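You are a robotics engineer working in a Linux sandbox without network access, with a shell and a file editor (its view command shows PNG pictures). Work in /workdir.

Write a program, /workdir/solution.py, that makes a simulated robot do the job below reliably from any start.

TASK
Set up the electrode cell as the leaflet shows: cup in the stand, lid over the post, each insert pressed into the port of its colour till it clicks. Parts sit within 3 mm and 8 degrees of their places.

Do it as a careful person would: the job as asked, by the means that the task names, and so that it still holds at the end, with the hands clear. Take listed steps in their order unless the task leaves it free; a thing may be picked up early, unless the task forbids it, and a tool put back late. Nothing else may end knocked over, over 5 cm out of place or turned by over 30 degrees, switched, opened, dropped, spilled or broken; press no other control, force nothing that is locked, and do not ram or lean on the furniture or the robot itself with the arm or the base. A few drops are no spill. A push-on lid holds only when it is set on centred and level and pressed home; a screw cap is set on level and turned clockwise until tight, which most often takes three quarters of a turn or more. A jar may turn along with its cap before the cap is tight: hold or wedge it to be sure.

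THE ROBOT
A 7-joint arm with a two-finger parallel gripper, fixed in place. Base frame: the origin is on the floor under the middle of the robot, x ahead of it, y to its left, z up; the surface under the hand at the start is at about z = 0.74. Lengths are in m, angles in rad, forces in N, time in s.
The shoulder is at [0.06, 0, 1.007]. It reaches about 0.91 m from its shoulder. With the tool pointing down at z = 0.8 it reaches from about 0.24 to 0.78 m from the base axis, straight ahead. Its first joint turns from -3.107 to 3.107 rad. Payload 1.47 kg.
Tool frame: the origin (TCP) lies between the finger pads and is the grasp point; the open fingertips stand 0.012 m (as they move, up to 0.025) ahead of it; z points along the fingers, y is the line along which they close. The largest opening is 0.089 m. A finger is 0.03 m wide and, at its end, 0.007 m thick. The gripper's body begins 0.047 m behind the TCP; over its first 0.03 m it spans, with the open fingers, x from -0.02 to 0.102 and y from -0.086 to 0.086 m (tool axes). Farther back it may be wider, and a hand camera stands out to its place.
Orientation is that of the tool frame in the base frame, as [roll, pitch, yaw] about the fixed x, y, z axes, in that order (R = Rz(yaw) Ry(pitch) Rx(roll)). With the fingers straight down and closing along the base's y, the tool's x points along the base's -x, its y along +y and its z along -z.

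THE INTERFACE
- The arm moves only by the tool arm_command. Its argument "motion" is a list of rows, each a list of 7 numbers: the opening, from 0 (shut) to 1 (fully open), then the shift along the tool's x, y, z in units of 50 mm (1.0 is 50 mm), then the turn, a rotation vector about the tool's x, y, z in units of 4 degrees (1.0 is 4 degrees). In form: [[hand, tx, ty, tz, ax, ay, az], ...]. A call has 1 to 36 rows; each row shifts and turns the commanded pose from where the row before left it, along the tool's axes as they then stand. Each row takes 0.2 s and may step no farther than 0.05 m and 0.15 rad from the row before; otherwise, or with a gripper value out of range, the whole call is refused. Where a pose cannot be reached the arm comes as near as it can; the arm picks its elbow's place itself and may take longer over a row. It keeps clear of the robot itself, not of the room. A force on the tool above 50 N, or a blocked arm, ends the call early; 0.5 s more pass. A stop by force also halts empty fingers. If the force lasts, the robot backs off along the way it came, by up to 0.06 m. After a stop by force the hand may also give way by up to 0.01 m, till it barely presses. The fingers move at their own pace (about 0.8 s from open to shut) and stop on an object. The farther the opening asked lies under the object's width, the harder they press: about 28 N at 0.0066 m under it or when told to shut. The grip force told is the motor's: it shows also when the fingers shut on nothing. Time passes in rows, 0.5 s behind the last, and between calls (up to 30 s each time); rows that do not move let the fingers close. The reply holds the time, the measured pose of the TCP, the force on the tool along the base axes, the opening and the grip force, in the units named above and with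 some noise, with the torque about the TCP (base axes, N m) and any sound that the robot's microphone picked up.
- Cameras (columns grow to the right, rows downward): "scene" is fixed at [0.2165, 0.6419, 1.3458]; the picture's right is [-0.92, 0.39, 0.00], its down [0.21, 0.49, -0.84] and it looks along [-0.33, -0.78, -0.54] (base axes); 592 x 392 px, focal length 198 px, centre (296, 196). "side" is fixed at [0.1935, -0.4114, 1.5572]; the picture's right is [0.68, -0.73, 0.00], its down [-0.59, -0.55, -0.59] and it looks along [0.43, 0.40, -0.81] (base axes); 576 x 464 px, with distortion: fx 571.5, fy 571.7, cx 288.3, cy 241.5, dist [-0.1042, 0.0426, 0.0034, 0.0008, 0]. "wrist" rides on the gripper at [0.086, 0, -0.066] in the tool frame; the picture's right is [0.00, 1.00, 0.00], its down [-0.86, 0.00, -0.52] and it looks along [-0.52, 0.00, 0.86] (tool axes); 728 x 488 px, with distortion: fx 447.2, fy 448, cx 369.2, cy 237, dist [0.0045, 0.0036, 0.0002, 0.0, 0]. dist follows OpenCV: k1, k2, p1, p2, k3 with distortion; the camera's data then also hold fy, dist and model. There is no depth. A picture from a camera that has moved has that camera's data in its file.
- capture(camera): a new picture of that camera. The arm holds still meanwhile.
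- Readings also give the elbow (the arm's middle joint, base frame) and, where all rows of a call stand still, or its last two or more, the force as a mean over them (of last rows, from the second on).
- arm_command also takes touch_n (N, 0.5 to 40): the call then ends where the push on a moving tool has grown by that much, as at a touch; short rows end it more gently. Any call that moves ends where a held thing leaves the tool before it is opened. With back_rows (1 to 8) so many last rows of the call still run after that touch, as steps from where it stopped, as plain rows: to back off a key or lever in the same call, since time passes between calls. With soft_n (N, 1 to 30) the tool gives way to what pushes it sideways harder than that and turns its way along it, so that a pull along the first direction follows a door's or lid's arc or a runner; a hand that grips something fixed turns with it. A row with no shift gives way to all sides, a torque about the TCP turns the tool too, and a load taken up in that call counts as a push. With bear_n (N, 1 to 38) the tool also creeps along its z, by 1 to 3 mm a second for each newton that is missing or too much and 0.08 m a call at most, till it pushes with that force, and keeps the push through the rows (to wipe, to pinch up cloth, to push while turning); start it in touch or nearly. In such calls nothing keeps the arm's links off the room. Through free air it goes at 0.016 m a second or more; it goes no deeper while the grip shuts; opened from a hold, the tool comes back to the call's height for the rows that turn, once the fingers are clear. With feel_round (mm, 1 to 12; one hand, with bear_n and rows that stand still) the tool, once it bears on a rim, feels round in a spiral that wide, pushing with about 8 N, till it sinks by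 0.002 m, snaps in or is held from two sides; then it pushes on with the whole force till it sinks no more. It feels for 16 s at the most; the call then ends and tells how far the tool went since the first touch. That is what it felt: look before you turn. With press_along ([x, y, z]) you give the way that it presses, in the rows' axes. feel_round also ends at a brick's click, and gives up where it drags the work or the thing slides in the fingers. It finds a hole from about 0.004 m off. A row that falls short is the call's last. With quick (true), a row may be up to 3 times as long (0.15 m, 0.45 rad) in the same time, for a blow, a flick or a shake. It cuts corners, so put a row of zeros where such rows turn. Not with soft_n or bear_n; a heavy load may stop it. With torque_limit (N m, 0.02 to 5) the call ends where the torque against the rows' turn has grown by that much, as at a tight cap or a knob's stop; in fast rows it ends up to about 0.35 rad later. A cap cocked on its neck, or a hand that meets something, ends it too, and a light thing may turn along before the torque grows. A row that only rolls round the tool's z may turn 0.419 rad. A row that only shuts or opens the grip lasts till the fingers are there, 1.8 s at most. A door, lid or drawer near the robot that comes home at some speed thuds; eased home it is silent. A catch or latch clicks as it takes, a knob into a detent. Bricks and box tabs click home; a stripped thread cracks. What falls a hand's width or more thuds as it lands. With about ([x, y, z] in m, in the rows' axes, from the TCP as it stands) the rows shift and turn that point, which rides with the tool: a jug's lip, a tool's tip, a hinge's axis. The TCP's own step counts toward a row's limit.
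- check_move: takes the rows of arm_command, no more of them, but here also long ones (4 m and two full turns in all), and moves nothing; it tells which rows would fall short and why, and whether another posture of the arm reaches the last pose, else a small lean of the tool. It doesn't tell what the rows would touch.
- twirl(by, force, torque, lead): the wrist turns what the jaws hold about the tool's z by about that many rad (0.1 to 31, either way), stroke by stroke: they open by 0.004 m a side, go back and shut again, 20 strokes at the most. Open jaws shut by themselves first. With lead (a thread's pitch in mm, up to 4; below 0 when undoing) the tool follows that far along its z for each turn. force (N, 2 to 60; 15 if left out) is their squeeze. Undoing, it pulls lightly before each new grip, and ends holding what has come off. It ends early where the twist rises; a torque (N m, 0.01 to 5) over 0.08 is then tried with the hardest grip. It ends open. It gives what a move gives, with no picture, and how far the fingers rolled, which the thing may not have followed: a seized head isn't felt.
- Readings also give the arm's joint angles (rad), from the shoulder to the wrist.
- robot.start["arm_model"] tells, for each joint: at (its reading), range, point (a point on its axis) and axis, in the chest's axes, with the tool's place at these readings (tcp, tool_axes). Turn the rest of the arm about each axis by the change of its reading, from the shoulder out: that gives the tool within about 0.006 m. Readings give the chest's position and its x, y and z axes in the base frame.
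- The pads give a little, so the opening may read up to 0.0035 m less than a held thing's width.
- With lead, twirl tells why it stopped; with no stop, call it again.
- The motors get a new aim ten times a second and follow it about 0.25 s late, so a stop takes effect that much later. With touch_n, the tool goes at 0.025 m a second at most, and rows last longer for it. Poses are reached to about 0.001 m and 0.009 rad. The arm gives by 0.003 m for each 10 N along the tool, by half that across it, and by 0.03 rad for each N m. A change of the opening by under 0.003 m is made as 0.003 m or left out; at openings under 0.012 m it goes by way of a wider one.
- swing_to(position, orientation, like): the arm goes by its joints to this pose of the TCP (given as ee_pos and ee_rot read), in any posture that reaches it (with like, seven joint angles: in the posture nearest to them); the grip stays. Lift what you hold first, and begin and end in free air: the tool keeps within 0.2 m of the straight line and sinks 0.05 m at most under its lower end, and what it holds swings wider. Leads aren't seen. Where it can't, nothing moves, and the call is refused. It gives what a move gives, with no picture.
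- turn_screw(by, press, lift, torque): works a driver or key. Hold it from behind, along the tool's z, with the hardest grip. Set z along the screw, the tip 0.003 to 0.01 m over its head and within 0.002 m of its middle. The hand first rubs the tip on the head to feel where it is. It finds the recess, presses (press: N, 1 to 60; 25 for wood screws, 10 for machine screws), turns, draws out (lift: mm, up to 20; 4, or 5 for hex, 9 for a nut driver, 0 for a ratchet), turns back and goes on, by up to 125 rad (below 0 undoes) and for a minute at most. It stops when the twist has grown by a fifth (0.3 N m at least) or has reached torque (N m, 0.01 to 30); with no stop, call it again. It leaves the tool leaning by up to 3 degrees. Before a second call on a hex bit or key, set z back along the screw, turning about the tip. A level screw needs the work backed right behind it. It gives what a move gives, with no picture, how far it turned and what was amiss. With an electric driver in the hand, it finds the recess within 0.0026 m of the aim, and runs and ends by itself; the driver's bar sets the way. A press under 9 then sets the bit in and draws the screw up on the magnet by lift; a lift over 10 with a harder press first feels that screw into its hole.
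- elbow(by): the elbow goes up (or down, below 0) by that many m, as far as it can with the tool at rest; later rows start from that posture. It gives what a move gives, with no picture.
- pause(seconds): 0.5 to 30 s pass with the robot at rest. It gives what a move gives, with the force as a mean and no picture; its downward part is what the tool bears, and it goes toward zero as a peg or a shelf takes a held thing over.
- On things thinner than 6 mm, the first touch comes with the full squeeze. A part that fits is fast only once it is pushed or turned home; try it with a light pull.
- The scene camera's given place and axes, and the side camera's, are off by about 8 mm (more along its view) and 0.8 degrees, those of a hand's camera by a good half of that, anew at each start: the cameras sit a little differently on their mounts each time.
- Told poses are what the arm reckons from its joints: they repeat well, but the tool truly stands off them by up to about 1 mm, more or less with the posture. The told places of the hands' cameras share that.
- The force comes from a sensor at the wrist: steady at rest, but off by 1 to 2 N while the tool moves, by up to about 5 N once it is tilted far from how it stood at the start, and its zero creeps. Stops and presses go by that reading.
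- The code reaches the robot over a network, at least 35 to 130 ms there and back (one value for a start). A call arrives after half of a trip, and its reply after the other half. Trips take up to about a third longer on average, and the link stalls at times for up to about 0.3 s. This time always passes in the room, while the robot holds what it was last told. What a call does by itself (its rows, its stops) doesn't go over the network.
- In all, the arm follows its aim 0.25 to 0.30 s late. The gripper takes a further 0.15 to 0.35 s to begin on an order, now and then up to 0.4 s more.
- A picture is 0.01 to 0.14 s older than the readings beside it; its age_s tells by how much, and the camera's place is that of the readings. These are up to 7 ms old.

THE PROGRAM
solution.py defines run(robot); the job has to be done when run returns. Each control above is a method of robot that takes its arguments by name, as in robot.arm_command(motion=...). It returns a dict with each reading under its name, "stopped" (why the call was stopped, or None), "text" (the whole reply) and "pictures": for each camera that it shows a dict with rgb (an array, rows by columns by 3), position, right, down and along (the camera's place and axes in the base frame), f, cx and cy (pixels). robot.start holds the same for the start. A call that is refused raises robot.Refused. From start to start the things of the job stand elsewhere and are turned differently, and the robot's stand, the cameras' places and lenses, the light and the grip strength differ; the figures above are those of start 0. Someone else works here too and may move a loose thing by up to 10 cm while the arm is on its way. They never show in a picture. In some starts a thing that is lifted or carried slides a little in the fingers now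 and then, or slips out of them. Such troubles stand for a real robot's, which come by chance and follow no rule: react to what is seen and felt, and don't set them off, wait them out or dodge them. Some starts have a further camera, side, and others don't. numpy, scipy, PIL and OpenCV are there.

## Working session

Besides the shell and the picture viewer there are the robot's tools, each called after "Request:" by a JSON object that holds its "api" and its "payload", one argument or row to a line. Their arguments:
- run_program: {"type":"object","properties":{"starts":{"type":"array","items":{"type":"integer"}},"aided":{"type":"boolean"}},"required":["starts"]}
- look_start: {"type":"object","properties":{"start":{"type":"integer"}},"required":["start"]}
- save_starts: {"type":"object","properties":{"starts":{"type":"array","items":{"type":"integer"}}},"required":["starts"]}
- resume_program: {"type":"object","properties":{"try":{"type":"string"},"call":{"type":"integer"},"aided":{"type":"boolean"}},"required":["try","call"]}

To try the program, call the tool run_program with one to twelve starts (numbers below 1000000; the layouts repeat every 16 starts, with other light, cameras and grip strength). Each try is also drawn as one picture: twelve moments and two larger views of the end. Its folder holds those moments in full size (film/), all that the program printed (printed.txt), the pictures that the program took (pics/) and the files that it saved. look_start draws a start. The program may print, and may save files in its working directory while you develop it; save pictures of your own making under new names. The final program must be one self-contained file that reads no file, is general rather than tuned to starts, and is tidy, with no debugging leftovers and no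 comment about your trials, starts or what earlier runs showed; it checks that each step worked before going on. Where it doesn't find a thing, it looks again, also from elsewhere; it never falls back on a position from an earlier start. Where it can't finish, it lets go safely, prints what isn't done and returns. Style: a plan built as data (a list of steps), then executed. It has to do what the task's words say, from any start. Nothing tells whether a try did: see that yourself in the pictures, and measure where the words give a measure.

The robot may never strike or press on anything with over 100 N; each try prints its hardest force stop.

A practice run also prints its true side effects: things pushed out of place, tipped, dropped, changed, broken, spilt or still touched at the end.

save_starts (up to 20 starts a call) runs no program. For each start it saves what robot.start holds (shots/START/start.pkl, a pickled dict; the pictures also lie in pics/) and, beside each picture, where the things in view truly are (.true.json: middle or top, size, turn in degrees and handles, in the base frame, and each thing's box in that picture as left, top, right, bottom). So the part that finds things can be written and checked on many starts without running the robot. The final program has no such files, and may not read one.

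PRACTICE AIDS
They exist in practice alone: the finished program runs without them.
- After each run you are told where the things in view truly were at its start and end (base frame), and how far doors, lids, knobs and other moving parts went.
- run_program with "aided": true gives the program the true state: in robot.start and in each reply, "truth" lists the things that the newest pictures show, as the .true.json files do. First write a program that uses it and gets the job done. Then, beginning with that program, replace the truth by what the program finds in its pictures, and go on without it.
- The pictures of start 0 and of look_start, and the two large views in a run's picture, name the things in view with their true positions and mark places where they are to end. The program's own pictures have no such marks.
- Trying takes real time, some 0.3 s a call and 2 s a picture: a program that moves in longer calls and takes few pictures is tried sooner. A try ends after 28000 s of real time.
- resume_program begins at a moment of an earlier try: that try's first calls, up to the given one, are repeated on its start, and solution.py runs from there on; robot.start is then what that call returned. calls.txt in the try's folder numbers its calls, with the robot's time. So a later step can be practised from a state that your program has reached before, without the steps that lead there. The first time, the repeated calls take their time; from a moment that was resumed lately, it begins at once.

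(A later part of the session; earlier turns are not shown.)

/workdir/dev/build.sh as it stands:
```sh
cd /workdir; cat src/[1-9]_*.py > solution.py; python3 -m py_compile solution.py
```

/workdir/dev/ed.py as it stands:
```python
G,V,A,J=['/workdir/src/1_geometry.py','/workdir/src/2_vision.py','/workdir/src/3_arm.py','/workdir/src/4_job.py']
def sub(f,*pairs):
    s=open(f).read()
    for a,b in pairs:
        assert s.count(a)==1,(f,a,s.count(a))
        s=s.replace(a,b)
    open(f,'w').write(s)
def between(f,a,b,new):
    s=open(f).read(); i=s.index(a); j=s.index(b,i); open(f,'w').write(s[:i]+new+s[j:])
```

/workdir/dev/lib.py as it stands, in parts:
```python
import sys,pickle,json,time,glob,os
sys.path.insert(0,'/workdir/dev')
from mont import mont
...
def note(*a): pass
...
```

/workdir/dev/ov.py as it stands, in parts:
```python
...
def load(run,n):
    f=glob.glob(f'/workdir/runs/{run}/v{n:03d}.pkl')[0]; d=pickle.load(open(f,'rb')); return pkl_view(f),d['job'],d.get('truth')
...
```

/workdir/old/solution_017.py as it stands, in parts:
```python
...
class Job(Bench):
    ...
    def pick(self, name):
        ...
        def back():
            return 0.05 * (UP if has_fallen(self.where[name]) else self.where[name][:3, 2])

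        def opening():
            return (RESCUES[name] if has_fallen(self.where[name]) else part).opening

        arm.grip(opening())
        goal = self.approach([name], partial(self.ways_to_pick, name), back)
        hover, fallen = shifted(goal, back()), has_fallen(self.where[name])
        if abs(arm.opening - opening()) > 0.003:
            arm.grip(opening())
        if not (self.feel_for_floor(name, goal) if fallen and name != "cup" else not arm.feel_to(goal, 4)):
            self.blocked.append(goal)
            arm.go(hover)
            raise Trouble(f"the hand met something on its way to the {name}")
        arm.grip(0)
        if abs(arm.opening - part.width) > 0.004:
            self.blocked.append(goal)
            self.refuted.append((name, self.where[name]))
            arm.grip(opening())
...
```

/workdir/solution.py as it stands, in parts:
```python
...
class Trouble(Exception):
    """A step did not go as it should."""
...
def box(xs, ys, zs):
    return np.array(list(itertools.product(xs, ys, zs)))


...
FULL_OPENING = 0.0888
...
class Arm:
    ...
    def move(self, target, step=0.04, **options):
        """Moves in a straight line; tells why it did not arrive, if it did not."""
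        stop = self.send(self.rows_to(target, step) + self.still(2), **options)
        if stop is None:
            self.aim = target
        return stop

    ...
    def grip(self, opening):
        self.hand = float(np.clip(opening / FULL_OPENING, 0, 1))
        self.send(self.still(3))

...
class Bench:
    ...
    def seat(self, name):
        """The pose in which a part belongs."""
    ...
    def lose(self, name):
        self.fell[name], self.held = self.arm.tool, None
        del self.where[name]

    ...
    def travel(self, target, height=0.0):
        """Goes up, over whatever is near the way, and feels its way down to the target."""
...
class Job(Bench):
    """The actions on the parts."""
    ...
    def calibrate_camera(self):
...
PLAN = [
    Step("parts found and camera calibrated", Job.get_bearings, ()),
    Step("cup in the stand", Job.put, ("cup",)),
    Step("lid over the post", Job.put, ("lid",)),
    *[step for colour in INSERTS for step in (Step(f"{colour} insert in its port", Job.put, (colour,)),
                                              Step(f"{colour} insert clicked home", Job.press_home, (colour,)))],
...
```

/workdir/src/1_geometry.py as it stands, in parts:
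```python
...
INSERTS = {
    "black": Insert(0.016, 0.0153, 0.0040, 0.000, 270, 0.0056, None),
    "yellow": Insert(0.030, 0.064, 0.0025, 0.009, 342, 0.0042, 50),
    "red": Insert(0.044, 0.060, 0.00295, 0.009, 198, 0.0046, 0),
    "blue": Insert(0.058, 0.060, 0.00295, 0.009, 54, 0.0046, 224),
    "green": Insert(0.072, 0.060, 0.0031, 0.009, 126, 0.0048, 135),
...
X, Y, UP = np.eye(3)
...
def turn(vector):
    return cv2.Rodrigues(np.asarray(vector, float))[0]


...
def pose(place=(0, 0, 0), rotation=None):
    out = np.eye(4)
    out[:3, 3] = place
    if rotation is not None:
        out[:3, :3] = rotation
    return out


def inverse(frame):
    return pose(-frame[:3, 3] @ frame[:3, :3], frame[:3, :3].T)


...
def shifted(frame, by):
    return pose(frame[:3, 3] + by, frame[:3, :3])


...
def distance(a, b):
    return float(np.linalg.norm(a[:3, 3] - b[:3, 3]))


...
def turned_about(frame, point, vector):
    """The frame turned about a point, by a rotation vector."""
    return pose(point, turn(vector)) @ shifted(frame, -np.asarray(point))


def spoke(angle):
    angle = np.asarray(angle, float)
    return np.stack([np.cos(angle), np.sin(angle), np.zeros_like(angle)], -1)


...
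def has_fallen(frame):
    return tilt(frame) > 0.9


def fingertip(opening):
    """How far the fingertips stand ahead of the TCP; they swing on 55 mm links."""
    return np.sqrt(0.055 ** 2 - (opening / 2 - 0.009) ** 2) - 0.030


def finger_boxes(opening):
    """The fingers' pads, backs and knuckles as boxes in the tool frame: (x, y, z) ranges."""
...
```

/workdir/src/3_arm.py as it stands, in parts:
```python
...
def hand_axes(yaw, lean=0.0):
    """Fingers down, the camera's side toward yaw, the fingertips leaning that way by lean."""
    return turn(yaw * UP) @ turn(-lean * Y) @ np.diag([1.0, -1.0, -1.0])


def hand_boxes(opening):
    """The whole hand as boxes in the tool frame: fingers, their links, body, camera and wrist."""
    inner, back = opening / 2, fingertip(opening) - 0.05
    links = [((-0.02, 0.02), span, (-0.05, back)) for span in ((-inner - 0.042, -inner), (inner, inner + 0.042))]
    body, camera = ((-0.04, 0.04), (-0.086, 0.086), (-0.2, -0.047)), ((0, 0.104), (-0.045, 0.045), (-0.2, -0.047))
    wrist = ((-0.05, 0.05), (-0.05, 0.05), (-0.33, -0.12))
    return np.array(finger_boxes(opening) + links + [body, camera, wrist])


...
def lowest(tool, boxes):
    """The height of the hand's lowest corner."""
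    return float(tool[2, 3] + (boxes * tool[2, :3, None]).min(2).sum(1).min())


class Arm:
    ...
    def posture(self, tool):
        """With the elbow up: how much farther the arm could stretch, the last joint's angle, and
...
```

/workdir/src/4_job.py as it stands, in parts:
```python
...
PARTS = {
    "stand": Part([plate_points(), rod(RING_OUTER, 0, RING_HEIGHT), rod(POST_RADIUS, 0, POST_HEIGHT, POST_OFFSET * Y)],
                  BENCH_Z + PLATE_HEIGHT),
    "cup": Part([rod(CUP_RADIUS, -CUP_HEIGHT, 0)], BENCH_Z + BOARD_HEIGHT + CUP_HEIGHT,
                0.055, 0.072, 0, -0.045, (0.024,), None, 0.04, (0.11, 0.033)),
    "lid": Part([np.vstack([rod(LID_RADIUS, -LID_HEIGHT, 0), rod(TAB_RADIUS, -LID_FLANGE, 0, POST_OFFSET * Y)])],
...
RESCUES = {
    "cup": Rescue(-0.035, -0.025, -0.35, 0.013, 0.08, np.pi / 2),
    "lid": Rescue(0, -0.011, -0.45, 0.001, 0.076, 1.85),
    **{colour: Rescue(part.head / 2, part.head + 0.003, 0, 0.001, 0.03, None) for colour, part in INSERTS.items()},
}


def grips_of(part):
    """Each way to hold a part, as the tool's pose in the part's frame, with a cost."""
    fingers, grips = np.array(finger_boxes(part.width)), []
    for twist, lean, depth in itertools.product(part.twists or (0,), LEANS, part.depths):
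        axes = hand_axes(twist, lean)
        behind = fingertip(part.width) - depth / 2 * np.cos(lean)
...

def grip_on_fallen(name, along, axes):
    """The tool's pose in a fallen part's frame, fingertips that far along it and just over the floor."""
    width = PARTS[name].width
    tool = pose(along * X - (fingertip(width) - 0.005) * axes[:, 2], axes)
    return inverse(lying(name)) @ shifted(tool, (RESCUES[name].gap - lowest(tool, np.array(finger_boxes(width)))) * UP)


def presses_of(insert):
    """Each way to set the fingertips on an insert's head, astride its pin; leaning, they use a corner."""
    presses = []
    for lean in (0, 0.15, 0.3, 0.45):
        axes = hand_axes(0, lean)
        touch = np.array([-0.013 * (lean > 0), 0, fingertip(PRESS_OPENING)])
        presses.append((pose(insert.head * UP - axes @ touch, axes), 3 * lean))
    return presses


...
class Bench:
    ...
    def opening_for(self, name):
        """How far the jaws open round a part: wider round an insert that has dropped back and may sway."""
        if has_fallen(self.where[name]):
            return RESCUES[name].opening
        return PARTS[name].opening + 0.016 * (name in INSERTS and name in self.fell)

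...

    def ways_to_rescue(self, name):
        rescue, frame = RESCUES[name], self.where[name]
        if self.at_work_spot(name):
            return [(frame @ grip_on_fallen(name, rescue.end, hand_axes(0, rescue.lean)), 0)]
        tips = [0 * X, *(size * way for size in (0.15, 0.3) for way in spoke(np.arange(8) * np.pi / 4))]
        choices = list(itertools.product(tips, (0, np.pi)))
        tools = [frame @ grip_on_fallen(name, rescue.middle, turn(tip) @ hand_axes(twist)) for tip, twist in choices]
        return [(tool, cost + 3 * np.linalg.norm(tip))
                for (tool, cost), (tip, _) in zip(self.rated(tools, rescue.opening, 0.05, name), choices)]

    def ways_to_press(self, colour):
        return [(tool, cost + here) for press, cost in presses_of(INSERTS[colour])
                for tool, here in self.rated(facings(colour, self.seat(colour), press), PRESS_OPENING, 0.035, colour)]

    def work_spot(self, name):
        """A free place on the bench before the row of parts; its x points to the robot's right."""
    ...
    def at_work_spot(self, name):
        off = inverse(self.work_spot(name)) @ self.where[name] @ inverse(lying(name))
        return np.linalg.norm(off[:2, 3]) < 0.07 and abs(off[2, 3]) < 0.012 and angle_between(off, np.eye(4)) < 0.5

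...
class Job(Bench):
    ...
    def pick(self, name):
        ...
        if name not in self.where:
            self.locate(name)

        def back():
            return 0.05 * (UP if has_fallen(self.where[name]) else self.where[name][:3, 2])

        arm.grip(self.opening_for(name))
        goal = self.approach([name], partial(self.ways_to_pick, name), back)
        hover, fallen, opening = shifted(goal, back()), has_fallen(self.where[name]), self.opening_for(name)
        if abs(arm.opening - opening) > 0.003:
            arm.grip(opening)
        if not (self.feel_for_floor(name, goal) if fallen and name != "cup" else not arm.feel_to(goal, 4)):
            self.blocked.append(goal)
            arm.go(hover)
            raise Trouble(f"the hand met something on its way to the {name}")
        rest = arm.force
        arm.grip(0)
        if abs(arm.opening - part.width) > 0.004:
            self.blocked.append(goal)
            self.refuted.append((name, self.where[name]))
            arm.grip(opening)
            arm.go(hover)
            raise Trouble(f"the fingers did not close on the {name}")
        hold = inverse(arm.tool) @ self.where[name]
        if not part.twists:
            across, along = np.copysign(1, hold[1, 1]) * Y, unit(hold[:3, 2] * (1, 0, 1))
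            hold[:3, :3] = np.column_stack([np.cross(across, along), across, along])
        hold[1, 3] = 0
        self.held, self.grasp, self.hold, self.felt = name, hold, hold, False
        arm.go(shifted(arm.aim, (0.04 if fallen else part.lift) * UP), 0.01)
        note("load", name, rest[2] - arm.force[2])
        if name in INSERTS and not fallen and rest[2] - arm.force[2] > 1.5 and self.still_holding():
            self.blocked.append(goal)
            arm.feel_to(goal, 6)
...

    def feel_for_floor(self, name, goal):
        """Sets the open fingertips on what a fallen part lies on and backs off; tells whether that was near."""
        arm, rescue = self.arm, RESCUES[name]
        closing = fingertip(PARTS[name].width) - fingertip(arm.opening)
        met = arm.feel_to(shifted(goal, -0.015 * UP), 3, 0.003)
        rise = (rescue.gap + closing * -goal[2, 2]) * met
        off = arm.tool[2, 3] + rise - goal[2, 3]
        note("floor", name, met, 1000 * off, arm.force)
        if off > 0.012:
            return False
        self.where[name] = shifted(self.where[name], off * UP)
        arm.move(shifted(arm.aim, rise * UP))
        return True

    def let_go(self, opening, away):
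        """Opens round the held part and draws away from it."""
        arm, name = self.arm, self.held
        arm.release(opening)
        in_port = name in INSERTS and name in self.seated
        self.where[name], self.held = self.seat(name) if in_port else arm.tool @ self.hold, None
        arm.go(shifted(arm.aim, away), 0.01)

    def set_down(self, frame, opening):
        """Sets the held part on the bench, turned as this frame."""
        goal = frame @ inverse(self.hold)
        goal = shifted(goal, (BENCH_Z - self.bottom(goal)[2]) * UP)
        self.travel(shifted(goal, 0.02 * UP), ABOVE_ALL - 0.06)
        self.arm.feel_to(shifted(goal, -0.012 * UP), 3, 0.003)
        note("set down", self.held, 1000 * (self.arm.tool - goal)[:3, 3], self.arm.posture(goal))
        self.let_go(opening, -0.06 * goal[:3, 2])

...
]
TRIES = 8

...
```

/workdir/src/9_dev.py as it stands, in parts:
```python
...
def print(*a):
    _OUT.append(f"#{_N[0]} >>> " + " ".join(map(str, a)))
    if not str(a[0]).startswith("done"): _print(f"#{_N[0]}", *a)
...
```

View /tmp/a.png

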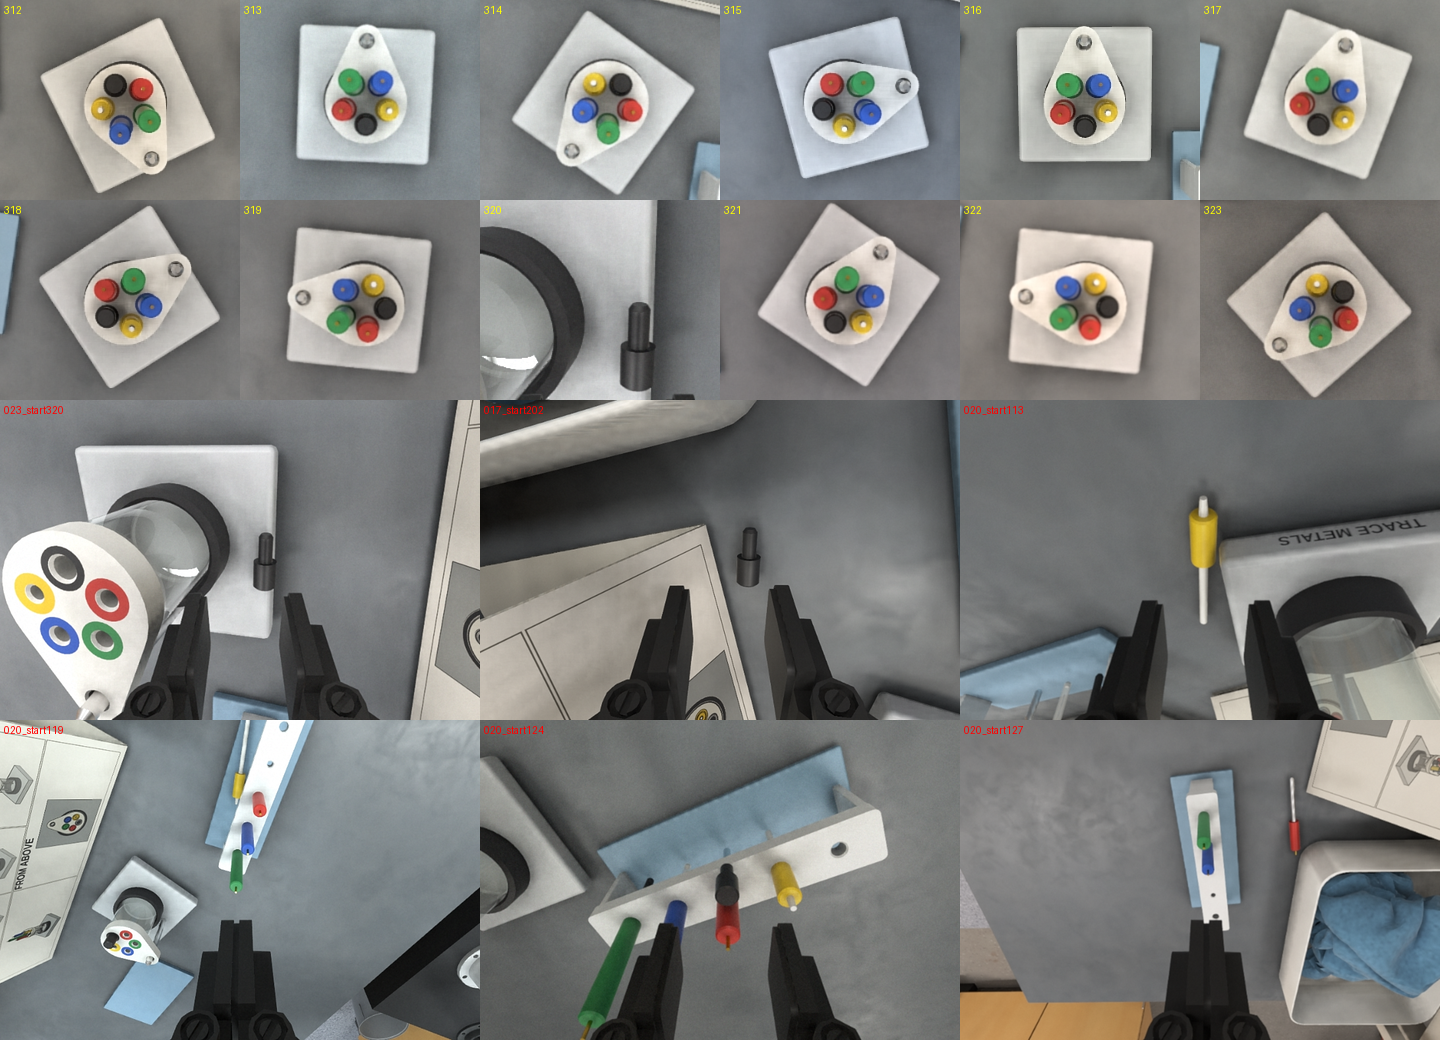

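```bash
cd /workdir; cp -r src old/src_021; python3 - <<'E'
import sys; sys.path.insert(0,'/workdir/dev')
from ed import *
sub(A,('''    body, camera = ((-0.04, 0.04), (-0.086, 0.086), (-0.2, -0.047)), ((0, 0.104), (-0.045, 0.045), (-0.2, -0.047))
    wrist = ((-0.05, 0.05), (-0.05, 0.05), (-0.33, -0.12))
    return np.array(finger_boxes(opening) + links + [body, camera, wrist])
''','''    body = [((-0.022, 0.04), (-0.086, 0.086), (-0.077, -0.047)), ((-0.04, 0.04), (-0.086, 0.086), (-0.2, -0.077))]
    camera, wrist = ((0, 0.104), (-0.045, 0.045), (-0.2, -0.047)), ((-0.05, 0.05), (-0.05, 0.05), (-0.33, -0.12))
    return np.array(finger_boxes(opening) + links + body + [camera, wrist])
'''))
sub(J,('''for colour, part in INSERTS.items()},
}


def grips_of''','''for colour, part in INSERTS.items()},
}
# With no room at its sides, the stopper is taken by its ends: how much wider it is that way, and
# the leans of the hand, each with how far from the pads' middle it then lies.
BY_ENDS = INSERTS["black"].head + INSERTS["black"].stem - PARTS["black"].width
END_GRIPS = [(0, 0), (0, 0.009), (0, -0.009), (0.3, -0.009), (0.6, -0.011), (-0.3, 0.009)]


def grips_of'''),
('''def grip_on_fallen(name, along, axes):
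    """The tool's pose in a fallen part's frame, fingertips that far along it and just over the floor."""
    width = PARTS[name].width
    tool = pose(along * X - (fingertip(width) - 0.005) * axes[:, 2], axes)
''','''def grip_on_fallen(name, place, axes, extra=0.0):
    """The tool's pose in a fallen part's frame, fingertips at that place as it lies and just over the floor."""
    width = PARTS[name].width + extra
    tool = pose(place - (fingertip(width) - 0.005) * axes[:, 2], axes)
'''),
('''def presses_of(insert):''','''def grips_on_fallen(name, extra):
    """Each way to take a fallen part across its middle or, that much wider, by its ends, with a cost."""
    if extra:
        return [(grip_on_fallen(name, -aside * hand_axes(twist, lean)[:, 0], hand_axes(twist, lean), extra),
                 1.2 + 2 * abs(lean) + 30 * abs(aside))
                for (lean, aside), twist in itertools.product(END_GRIPS, (np.pi / 2, -np.pi / 2))]
    tips = [0 * X, *(size * way for size in (0.15, 0.3) for way in spoke(np.arange(8) * np.pi / 4))]
    return [(grip_on_fallen(name, RESCUES[name].middle * X, turn(tip) @ hand_axes(twist)), 3 * np.linalg.norm(tip))
            for tip, twist in itertools.product(tips, (0, np.pi))]


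def presses_of(insert):'''))
between(J,'    def ways_to_rescue(self, name):','    def ways_to_press','''    def ways_to_rescue(self, name):
        """Once the hand has met something behind the row of parts, it keeps before a slope like the leaflet's."""
        rescue, frame, options = RESCUES[name], self.where[name], []
        if self.at_work_spot(name):
            return [(frame @ grip_on_fallen(name, rescue.end * X, hand_axes(0, rescue.lean)), 0)]
        slope = pose(frame[:3, 3] + 0.015 * X, turn(-1.05 * Y))
        wary = frame[0, 3] > self.where["stand"][0, 3] + 0.08 and any(distance(frame, b) < 0.1 for b in self.blocked)
        for extra in (0, BY_ENDS) if name == "black" else (0,):
            grips, boxes = grips_on_fallen(name, extra), hand_boxes(rescue.opening + extra)
            rated = self.rated([frame @ grip for grip, _ in grips], rescue.opening + extra, 0.05, name)
            options += [(tool, cost + here + 150 * wary * max(-lowest(inverse(slope) @ tool, boxes), 0))
                        for (_, cost), (tool, here) in zip(grips, rated)]
        return options

''')
sub(J,('''        hover, fallen, opening = shifted(goal, back()), has_fallen(self.where[name]), self.opening_for(name)
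''','''        hover, fallen = shifted(goal, back()), has_fallen(self.where[name])
        extra = BY_ENDS * (name == "black" and abs(goal[:3, 1] @ self.where[name][:3, 2]) > 0.7)
        width, opening = part.width + extra, self.opening_for(name) + extra
'''),
('self.feel_for_floor(name, goal) if','self.feel_for_floor(name, goal, width) if'),
('''abs(arm.opening - part.width) > 0.004''','''abs(arm.opening - width) > 0.004'''),
('''        if not part.twists:
            across''','''        if not part.twists and not extra:
            across'''),
('def feel_for_floor(self, name, goal):','def feel_for_floor(self, name, goal, width):'),
('closing = fingertip(PARTS[name].width) - fingertip','closing = fingertip(width) - fingertip'),
('self.let_go(opening, -0.06 * goal[:3, 2])','self.let_go(max(opening, self.arm.opening + 0.015), -0.06 * goal[:3, 2])'),
('''        """Sets the held part on the bench, turned as this frame."""
        goal = frame @ inverse(self.hold)
''','''        """Sets the held part on the bench, turned as this frame, or crosswise where the wrist can't turn so far."""
        goal = frame @ inverse(self.hold)
        if abs(self.arm.posture(goal).roll) > 2.6:
            goal = turned_about(goal, frame[:3, 3], np.pi / 2 * UP)
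'''),
('TRIES = 8','TRIES = 10'))
E
python3 dev/clean.py; grep -n "capture" runs/017_start202/calls.txt | tail -16 | tr '\n' ' '; cat runs/017_start202/printed.txt | cut -c1-150 | head -20; ls runs/017_start202/pics | grep wrist.png | tail -16 | tr '\n' ' '; python3 - <<'E'
import json
print(json.dumps(json.load(open('/workdir/shots/10/pics/000_scene.true.json')))[:1500])
E
```

```text
unused ['run']
unused local cup_outline {'_eye'}
undefined []
1602 lines
83:83 146.8 s capture 88:88 155.4 s capture 92:92 161.6 s capture 103:103 177.5 s capture 108:108 186.7 s capture 113:113 195.1 s capture 119:119 205.6 s capture 123:123 218.4 s capture 131:131 239.2 s capture 139:139 255.4 s capture 144:144 264.6 s capture 148:148 277.8 s capture 157:157 301.2 s capture 165:165 319.3 s capture 173:173 341.0 s capture 181:181 357.9 s capture done: parts found and camera calibrated
done: cup in the stand
lid over the post: the hand was stopped on its way: stopped in row 5: the held thing left the tool; the commanded pose is now the measured one
done: lid over the post
black insert in its port: the hand was stopped on its way: stopped in row 7: the held thing left the tool; the commanded pose is now the measured one
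black insert in its port: the hand met something on its way to the black
black insert in its port: the hand met something on its way to the black
black insert in its port: the hand met something on its way to the black
black insert in its port: the hand met something on its way to the black
black insert in its port: the hand met something on its way to the black
black insert in its port: the hand met something on its way to the black
black insert in its port: the hand met something on its way to the black
not done: black insert in its port; black insert clicked home; yellow insert in its port; yellow insert clicked home; red insert in its port; red inse
105_wrist.png 111_wrist.png 116_wrist.png 128_wrist.png 134_wrist.png 140_wrist.png 147_wrist.png 152_wrist.png 161_wrist.png 170_wrist.png 176_wrist.png 181_wrist.png 191_wrist.png 200_wrist.png 209_wrist.png 218_wrist.png {"time_s": 0.0, "things": [{"name": "cell stand", "centre": [0.668, 0.139, 0.797], "size": [0.12, 0.12, 0.114], "yaw": 67.0, "tilt": 0, "foot_top_z": [0.74, 0.854], "box": [214, 161, 248, 188]}, {"name": "glass cell cup", "centre": [0.631, 0.46, 0.781], "size": [0.055, 0.055, 0.07], "yaw": -134.0, "tilt": 18, "foot_top_z": [0.736, 0.826], "box": [171, 216, 196, 235]}, {"name": "cell lid", "centre": [0.622, 0.308, 0.757], "size": [0.058, 0.083, 0.019], "yaw": -3.0, "tilt": 0, "foot_top_z": [0.748, 0.767], "box": [206, 193, 224, 209]}, {"name": "port stopper", "centre": [0.631, -0.134, 0.816], "size": [0.013, 0.013, 0.032], "yaw": -85.0, "tilt": 0, "foot_top_z": [0.8, 0.832]}, {"name": "gas inlet tube", "centre": [0.628, -0.098, 0.803], "size": [0.013, 0.013, 0.103], "yaw": -85.0, "tilt": 0, "foot_top_z": [0.752, 0.855]}, {"name": "counter electrode", "centre": [0.625, -0.062, 0.812], "size": [0.013, 0.013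, 0.113], "yaw": -85.0, "tilt": 0, "foot_top_z": [0.756, 0.869]}, {"name": "reference electrode", "centre": [0.621, -0.027, 0.819], "size": [0.013, 0.013, 0.127], "yaw": -85.0, "tilt": 0, "foot_top_z": [0.756, 0.883], "box": [254, 134, 259, 156]}, {"name": "working electrode", "centre": [0.618, 0.009, 0.827], "size": [0.013, 0.013, 0.141], "yaw": -85.0, "tilt": 0, "foot_top_z": [0.756, 0.897], "box": [249, 136, 256, 160]}, {"name": "electrode holder", "centre": [0.625, -0.062, 0.778], "size": [0.21, 0.08, 0.076], "yaw": -85.0, "tilt": 0, "foot_top_z": [0.74, 0.816], "box": [24
```

```bash
cd /workdir; grep -h " set down " runs/*/notes.txt | awk '{r=$(NF-1); if (r<0) r=-r; if (r>m[$4]) m[$4]=r; n[$4]++} END {for (k in m) print k, n[k], m[k]}'
cat > dev/x_resume.py <<'E'

_LAYOUT = {320: ((.562, -.027, 176), (.583, -.340), (.602, -.197), (.62, -.03)),
           202: ((.668, .139, 67), (.631, -.134), (.618, .009), (.76, -.02))}
def _dev_run(robot):
    (sx, sy, sa), first, last, fell = _LAYOUT[_CASE]
    job = Job(robot)
    job.where['stand'] = pose((sx, sy, .762), turn(np.radians(sa) * UP)) @ pose(-.005 * Y)
    job.where['cup'] = job.seat('cup'); job.where['lid'] = job.seat('lid'); job.seated = ['cup', 'lid']
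    first, last = np.array([*first, .8155]), np.array([*last, .8155])
    for i, c in enumerate(INSERTS):
        if i: job.where[c] = pose(first + (last - first) * i / 4)
    steps = box(np.linspace(-0.17, 1.17, 20), (-0.1, 0, 0.1), (0,))
    job.rack = first - 0.01 * UP + steps @ np.array([last - first, np.cross(UP, last - first), UP])
    job.arm.grip(FULL_OPENING)
    job.where['lid'] = job.calibrate_camera()
    job.fell['black'] = pose((*fell, .9))
    global Job_
    del PLAN[5:], PLAN[:3]
    keep = Job.__new__
    globals()['Job'] = lambda robot: job
    _run(robot)
E
sed -i 's/    global Job_//; s/    keep = Job.__new__//' dev/x_resume.py
sh dev/build.sh; cat dev/x_resume.py >> solution.py; echo "_CASE=320" >> solution.py; python3 -m py_compile solution.py && echo ok
```

```text
red 1 1.62
lid 13 2.94
yellow 4 1.96
cup 26 2.82
ok
```

Request:
{"api": "resume_program", "payload": {
  "try": "023_start320",
  "call": 127,
  "aided": true
}}

```text
start 320: the program ran to its end; ended at 410 s after 100 calls; force stops 0; side effects: none; picture: runs/024_start320/film.png
truly, at the start (base frame, m): cell stand middle [0.562, -0.027, 0.797], turned 176.0 degrees; glass cell cup middle [0.573, 0.269, 0.783], turned 103.0 degrees; cell lid middle [0.598, 0.128, 0.757], turned -105.0 degrees; port stopper middle [0.583, -0.34, 0.816], turned -98.0 degrees; gas inlet tube middle [0.588, -0.304, 0.803], turned -98.0 degrees; counter electrode middle [0.593, -0.269, 0.812], turned -98.0 degrees; reference electrode middle [0.598, -0.233, 0.819], turned -98.0 degrees; working electrode middle [0.602, -0.197, 0.827], turned -98.0 degrees; electrode holder middle [0.593, -0.269, 0.778], turned -98.0 degrees
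truly, at the end (base frame, m): cell stand middle [0.562, -0.027, 0.797], turned 176.0 degrees; glass cell cup middle [0.562, -0.022, 0.797], turned 164.0 degrees; cell lid middle [0.561, -0.034, 0.834], turned 178.0 degrees; port stopper middle [0.562, -0.007, 0.844], turned 17.0 degrees; gas inlet tube middle [0.588, -0.304, 0.803], turned -98.0 degrees; counter electrode middle [0.593, -0.268, 0.812], turned -98.0 degrees; reference electrode middle [0.598, -0.233, 0.819], turned -98.0 degrees; working electrode middle [0.602, -0.197, 0.827], turned -98.0 degrees; cell leaflet middle [0.808, 0.031, 0.873], turned -90.0 degrees; cell parts board middle [0.61, 0.219, 0.744], turned -79.0 degrees; electrode holder middle [0.593, -0.269, 0.778], turned -98.0 degrees
```

```bash
cd /workdir; python3 - <<'E'
import sys; sys.path.insert(0,'/workdir/dev')
from ed import *
sub(J,('''        """Sets the held part on the bench, turned as this frame, or crosswise where the wrist can't turn so far."""
''','''        """Sets the held part on the bench, turned as this frame; an insert crosswise if the wrist asks it."""
'''),('if abs(self.arm.posture(goal).roll) > 2.6:','if self.held in INSERTS and abs(self.arm.posture(goal).roll) > 2.6:'))
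E
grep -v "^  \.\|track\|slid" runs/024_start320/notes.txt | tail -22 | cut -c1-170
sh dev/build.sh; cat dev/x_resume.py >> solution.py; echo "_CASE=202" >> solution.py; python3 -m py_compile solution.py && echo ok
```

```text
#31 approach ['black'] (-0.55 -4.32 14.18) 0.955 [618.6 -33.3 786.8] h174.7 z[0.001 0.012] (0.16 0.014 0.75) 2.420
#34 approach ['black'] (1.40 0.19 2.92) 1.264 [620.0 -33.3 789.0] h174.2 z[0.003 0.031] (0.16 -0.006 0.75) 1.770
#37 floor black True -0.437 (-0.50 -0.20 0.30)
#40 load black 0.150
#44 set down black (1.58 0.66 1.19) (0.30 0.006 0.48)
#52 approach ['black'] (-1.99 -0.21 -2.15) 2.259 [355.4 300.1 765.6] h138.3 z[0.026 -0.026] (0.30 1.61 0.48) 0
#54 floor black True 1.122 (-0.50 -0.90 0.90)
#57 load black 0.070
#58 hold black moved (0.07 -0.13 0.29) (0.003 0.44 0.000) [-19.1 0.1 19.1] h-180.0 z[1.000 0.000] s0.90/58
#63 hold black moved (-0.06 -0.021 -1.61) (0.020 -0.85 0.000) [-20.7 0.2 19.0] h-180.0 z[1.000 0.000] s0.90/59
#63 search stand None
#67 approach ['lid'] (37.21 31.33 -172.74) 85.313 [555.7 10.3 864.2] h116.9 z[0.453 -0.892] (0.14 -0.25 0.31) 0.254
#70 hold black moved (-0.021 0.003 -0.038) (0.003 0.039 -0.000) [-20.7 0.1 19.0] h-180.0 z[1.000 0.000] s0.93/59
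#70 search stand None
#70 approach ['lid'] (0.21 -0.67 -0.32) 0.156 [555.7 10.3 864.2] h116.9 z[0.453 -0.892] (0.14 -0.25 0.31) 0.251
#72 lower (-0.31 0.77 2.12) True
#76 lower (0.59 0.77 2.02) (-0.71 -0.58 8.22)
#79 >>> done: black insert in its port
#84 approach ['lid'] (-1.93 -0.29 0.65) 1.316 [563.2 -6.8 884.9] h116.8 z[-0.000 -0.006] (0.20 1.10 0.90) 0.039
#86 press black (0.035 -0.11 1.25) True
#99 press black (0.83 -0.013 -0.95) (0.37 0.47 16.51) 1
#100 >>> done: black insert clicked home
ok
```

Request:
{"api": "resume_program", "payload": {
  "try": "017_start202",
  "call": 119,
  "aided": true
}}

```text
start 202: the program ran to its end; ended at 576 s after 159 calls; force stops 0; side effects: none; picture: runs/025_start202/film.png
truly, at the start (base frame, m): cell stand middle [0.668, 0.139, 0.797], turned 67.0 degrees; glass cell cup middle [0.631, 0.46, 0.781], turned -134.0 degrees; cell lid middle [0.622, 0.308, 0.757], turned -3.0 degrees; port stopper middle [0.631, -0.134, 0.816], turned -85.0 degrees; gas inlet tube middle [0.628, -0.098, 0.803], turned -85.0 degrees; counter electrode middle [0.625, -0.062, 0.812], turned -85.0 degrees; reference electrode middle [0.621, -0.027, 0.819], turned -85.0 degrees; working electrode middle [0.618, 0.009, 0.827], turned -85.0 degrees
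truly, at the end (base frame, m): cell stand middle [0.668, 0.139, 0.797], turned 67.0 degrees; glass cell cup middle [0.672, 0.138, 0.797], turned -42.0 degrees; cell lid middle [0.661, 0.143, 0.834], turned 68.0 degrees; port stopper middle [0.765, -0.034, 0.747], turned 167.0 degrees; gas inlet tube middle [0.628, -0.098, 0.803], turned -85.0 degrees; counter electrode middle [0.625, -0.063, 0.812], turned -85.0 degrees; reference electrode middle [0.621, -0.027, 0.819], turned -85.0 degrees; working electrode middle [0.618, 0.009, 0.827], turned -85.0 degrees; electrode holder middle [0.625, -0.063, 0.778], turned -85.0 degrees; cell leaflet middle [0.872, 0.157, 0.873], turned -89.0 degrees; blue scrub top middle [0.847, -0.233, 0.788], its own corners (two of the hem, then the upper outer ends) [[0.753, -0.241, 0.747], [0.858, -0.213, 0.746], [0.766, -0.362, 0.756], [0.778, -0.173, 0.745]], the middle of its top edge [0.957, -0.265, 0.749], 12% lying open; laundry basket middle [0.855, -0.255, 0.785], turned -90.0 degrees; ball mill cord middle [1.033, -0.32, 0.984]
#39 black insert in its port: something is in the hand's way
#56 black insert in its port: the hand met something on its way to the black
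#64 black insert in its port: the hand met something on its way to the black
#73 black insert in its port: the hand met something on its way to the black
#104 black insert in its port: the hand met something on its way to the black
#113 black insert in its port: the hand met something on its way to the black
#126 black insert in its port: something is in the hand's way
#136 black insert in its port: the hand met something on its way to the black
#148 black insert in its port: the hand met something on its way to the black
#158 black insert in its port: the hand met something on its way to the black
#158 not done: black insert in its port; black insert clicked home
```

```bash
cd /workdir; grep "approach\|floor\|>>>\|stopped in row" runs/025_start202/notes.txt | sed -E "s/\{'stopped.*//; s/ j7 .*//; s/approach \['black'\]/ap/; s/black insert in its port: //" | cut -c1-135 | head -62; python3 - <<'E'
import json
for t in json.load(open('/workdir/shots/10/pics/000_scene.true.json'))['things']:
    if t['name'] in('cell leaflet','laundry basket'): print(t)
E
```

```text
#31 ap (4.81 -6.08 -80.19) 76.223 [762.4 -24.9 763.7] h-104.3 z[0.004 0.018] (0.023 -1.37 1.11) 1.403
#35 ap (-1.64 -10.12 -1.68) 88.548 [760.7 -34.7 761.1] h167.0 z[0.001 0.005] (0.024 0.17 1.10) 3.225
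  .38 t276.8 arm_c 34 ['touch_n=8'] p[0.7607, -0.0347, 0.8205] F[-0.3, 0.9, 0.3] w0.0367 g0.0
#39 >>> something is in the hand's way
#49 ap (39.86 5.05 -247.88) 78.179 [761.9 -29.0 769.9] h-105.1 z[0.252 0.153] (0.08 -1.65 0.64) 3.408
#52 ap (-0.10 -1.47 -4.13) 1.056 [761.9 -30.2 766.5] h-103.9 z[0.249 0.159] (0.08 -1.68 0.65) 6.800
  .55 t317.8 arm_c 24 ['touch_n=3'] p[0.7623, -0.0305, 0.7888] F[0.1, 0.2, 0.5] w0.0295 g0.2
#55 floor black True 23.563 (0.10 0.20 0.50)
#56 >>> the hand met something on its way to the black
#61 ap (0.30 2.78 -0.57) 1.800 [762.4 -27.0 767.1] h76.1 z[0.254 0.187] (0.08 1.41 0.65) 6.337
  .63 t339.9 arm_c 24 ['touch_n=3'] p[0.7628, -0.0272, 0.7889] F[0.0, 0.9, 1.0] w0.0295 g0.1
#63 floor black True 23.003 (0.000 0.90 1.00)
#64 >>> the hand met something on its way to the black
#70 ap (1.20 0.81 -2.44) 0.467 [764.8 -18.8 764.3] h78.8 z[0.164 -0.230] (0.06 2.06 0.81) 11.732
  .72 t358.0 arm_c 24 ['touch_n=3'] p[0.7646, -0.0185, 0.7961] F[-0.4, 0.3, 0.9] w0.0295 g0.1
#72 floor black True 33.072 (-0.40 0.30 0.90)
#73 >>> the hand met something on its way to the black
#84 ap (39.28 -3.94 -257.58) 13.313 [767.5 -34.7 760.1] h167.4 z[0.292 -0.047] (0.08 0.24 0.52) 14.816
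#87 ap (-6.69 8.94 6.85) 89.825 [760.4 -27.1 766.5] h-102.9 z[0.241 0.133] (0.08 -1.65 0.64) 10.453
#91 ap (6.58 -7.96 -1.27) 89.738 [767.9 -35.5 764.3] h167.3 z[0.284 -0.082] (0.08 0.30 0.54) 10.845
#96 ap (-7.89 8.97 2.29) 90.813 [760.6 -26.2 766.9] h-101.6 z[0.232 0.103] (0.08 -1.61 0.65) 9.644
#100 ap (0.89 -4.47 -1.64) 2.029 [762.2 -30.1 764.7] h-103.9 z[0.241 0.108] (0.08 -1.59 0.64) 12.174
  .103 t437.2 arm_c 24 ['touch_n=3'] p[0.7633, -0.03, 0.7894] F[-0.6, 0.1, 0.3] w0.0295 g0.1
#103 floor black True 25.971 (-0.60 0.10 0.30)
#104 >>> the hand met something on its way to the black
#109 ap (3.39 2.75 0.77) 2.528 [759.9 -30.2 760.6] h-15.5 z[-0.015 -0.066] (0.021 -2.86 1.11) 10.228
  .112 t459.0 arm_c 24 ['touch_n=3'] p[0.7601, -0.0299, 0.7803] F[-0.6, 0.0, 0.5] w0.0488 g0.1
#112 floor black True 22.518 (-0.60 0.000 0.50)
#113 >>> the hand met something on its way to the black
#123 ap (35.96 4.41 -254.55) 104.854 [765.5 -29.6 763.3] h77.4 z[0.047 0.211] (0.026 1.56 1.07) 14.133
  .125 t495.6 arm_c 32 ['touch_n=8'] p[0.7664, -0.0307, 0.8237] F[-0.6, 0.3, 1.5] w0.0887 g0.1
#126 >>> something is in the hand's way
#132 ap (-1.70 -0.046 -0.25) 1.540 [766.3 -31.6 764.1] h169.2 z[0.272 -0.134] (0.08 0.37 0.57) 13.207
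  .135 t518.9 arm_c 24 ['touch_n=3'] p[0.7658, -0.0323, 0.786] F[0.0, 0.0, -0.2] w0.0488 g0.2
#135 floor black True 24.564 (0.000 0.000 -0.20)
#136 >>> the hand met something on its way to the black
#141 ap (1.25 2.97 1.39) 17.588 [763.7 -21.8 765.4] h-100.9 z[0.146 -0.298] (0.05 -1.02 0.86) 14.281
#145 ap (-0.93 -3.05 0.89) 2.521 [763.4 -23.9 766.5] h-101.5 z[0.154 -0.259] (0.06 -1.05 0.83) 13.082
  .147 t550.2 arm_c 24 ['touch_n=3'] p[0.7634, -0.0236, 0.7863] F[-0.9, 0.2, 0.1] w0.0295 g0.1
#147 floor black True 21.045 (-0.90 0.20 0.10)
#148 >>> the hand met something on its way to the black
#154 ap (-0.94 4.58 -1.36) 0.660 [766.0 -33.2 763.8] h167.3 z[0.288 -0.066] (0.09 0.28 0.53) 14.578
  .157 t572.6 arm_c 24 ['touch_n=3'] p[0.766, -0.0333, 0.7851] F[0.0, 0.0, 0.0] w0.0488 g0.1
#157 floor black True 23.977 (0.000 0.000 0.000)
#158 >>> the hand met something on its way to the black
#158 >>> not done: black insert in its port; black insert clicked home
```

View /workdir/runs/025_start202/film.png

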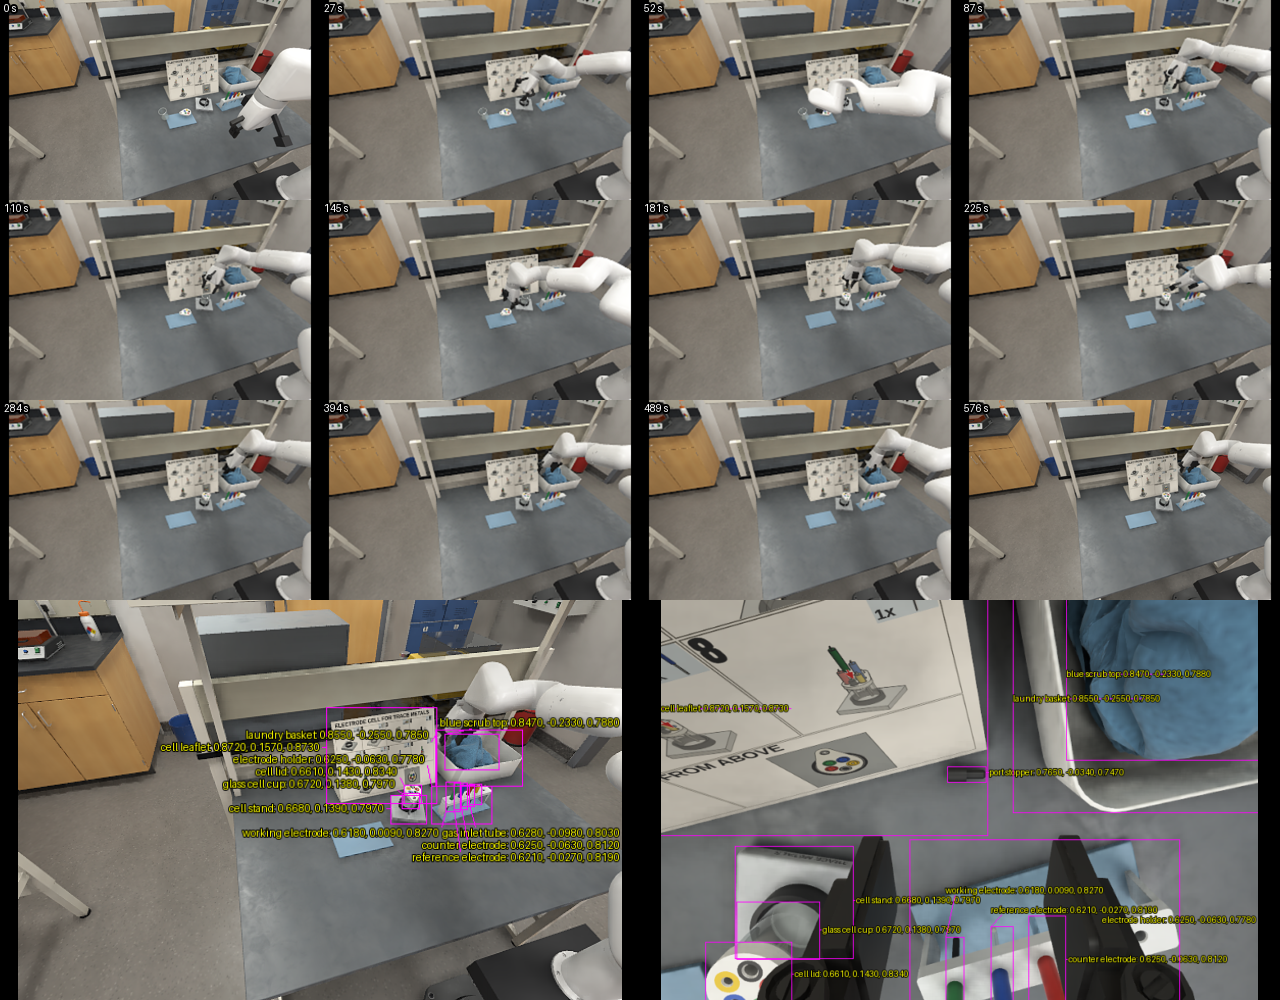

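```bash
cd /workdir; cat > dev/x_tight.py <<'E'

_LEAF = {(.531, .015): (.789, -.003), (.562, -.027): (.808, .031), (.611, .097): (.816, .146), (.561, -.007): (.832, .057)}
_place = Job.place
_ONCE = [1]
def _place2(self, name):
    if name != 'black' or not _ONCE: return _place(self, name)
    _ONCE.clear(); arm = self.arm; s = self.where['stand'][:3, 3]
    leaf = [v for k, v in _LEAF.items() if np.hypot(*(s[:2] - k)) < 0.011]
    if leaf: p, axes = np.array([leaf[0][0] - .095, leaf[0][1] + .1, .785]), hand_axes(0, .65)
    else: p, axes = s + .05 * spoke(_RNG.uniform(0, 6.3)) + .125 * UP, hand_axes(0, .4)
    self.travel(pose(p - axes @ self.hold[:3, 3], axes)); arm.grip(.03); arm.move(shifted(arm.aim, .04 * UP))
    note('DROP', p); self.lose(name); raise Trouble('practice drop')
Job.place = _place2
del PLAN[5:]
E
sh dev/build.sh; cat dev/x_tight.py >> solution.py; python3 -m py_compile solution.py && echo ok
```

```text
ok
```

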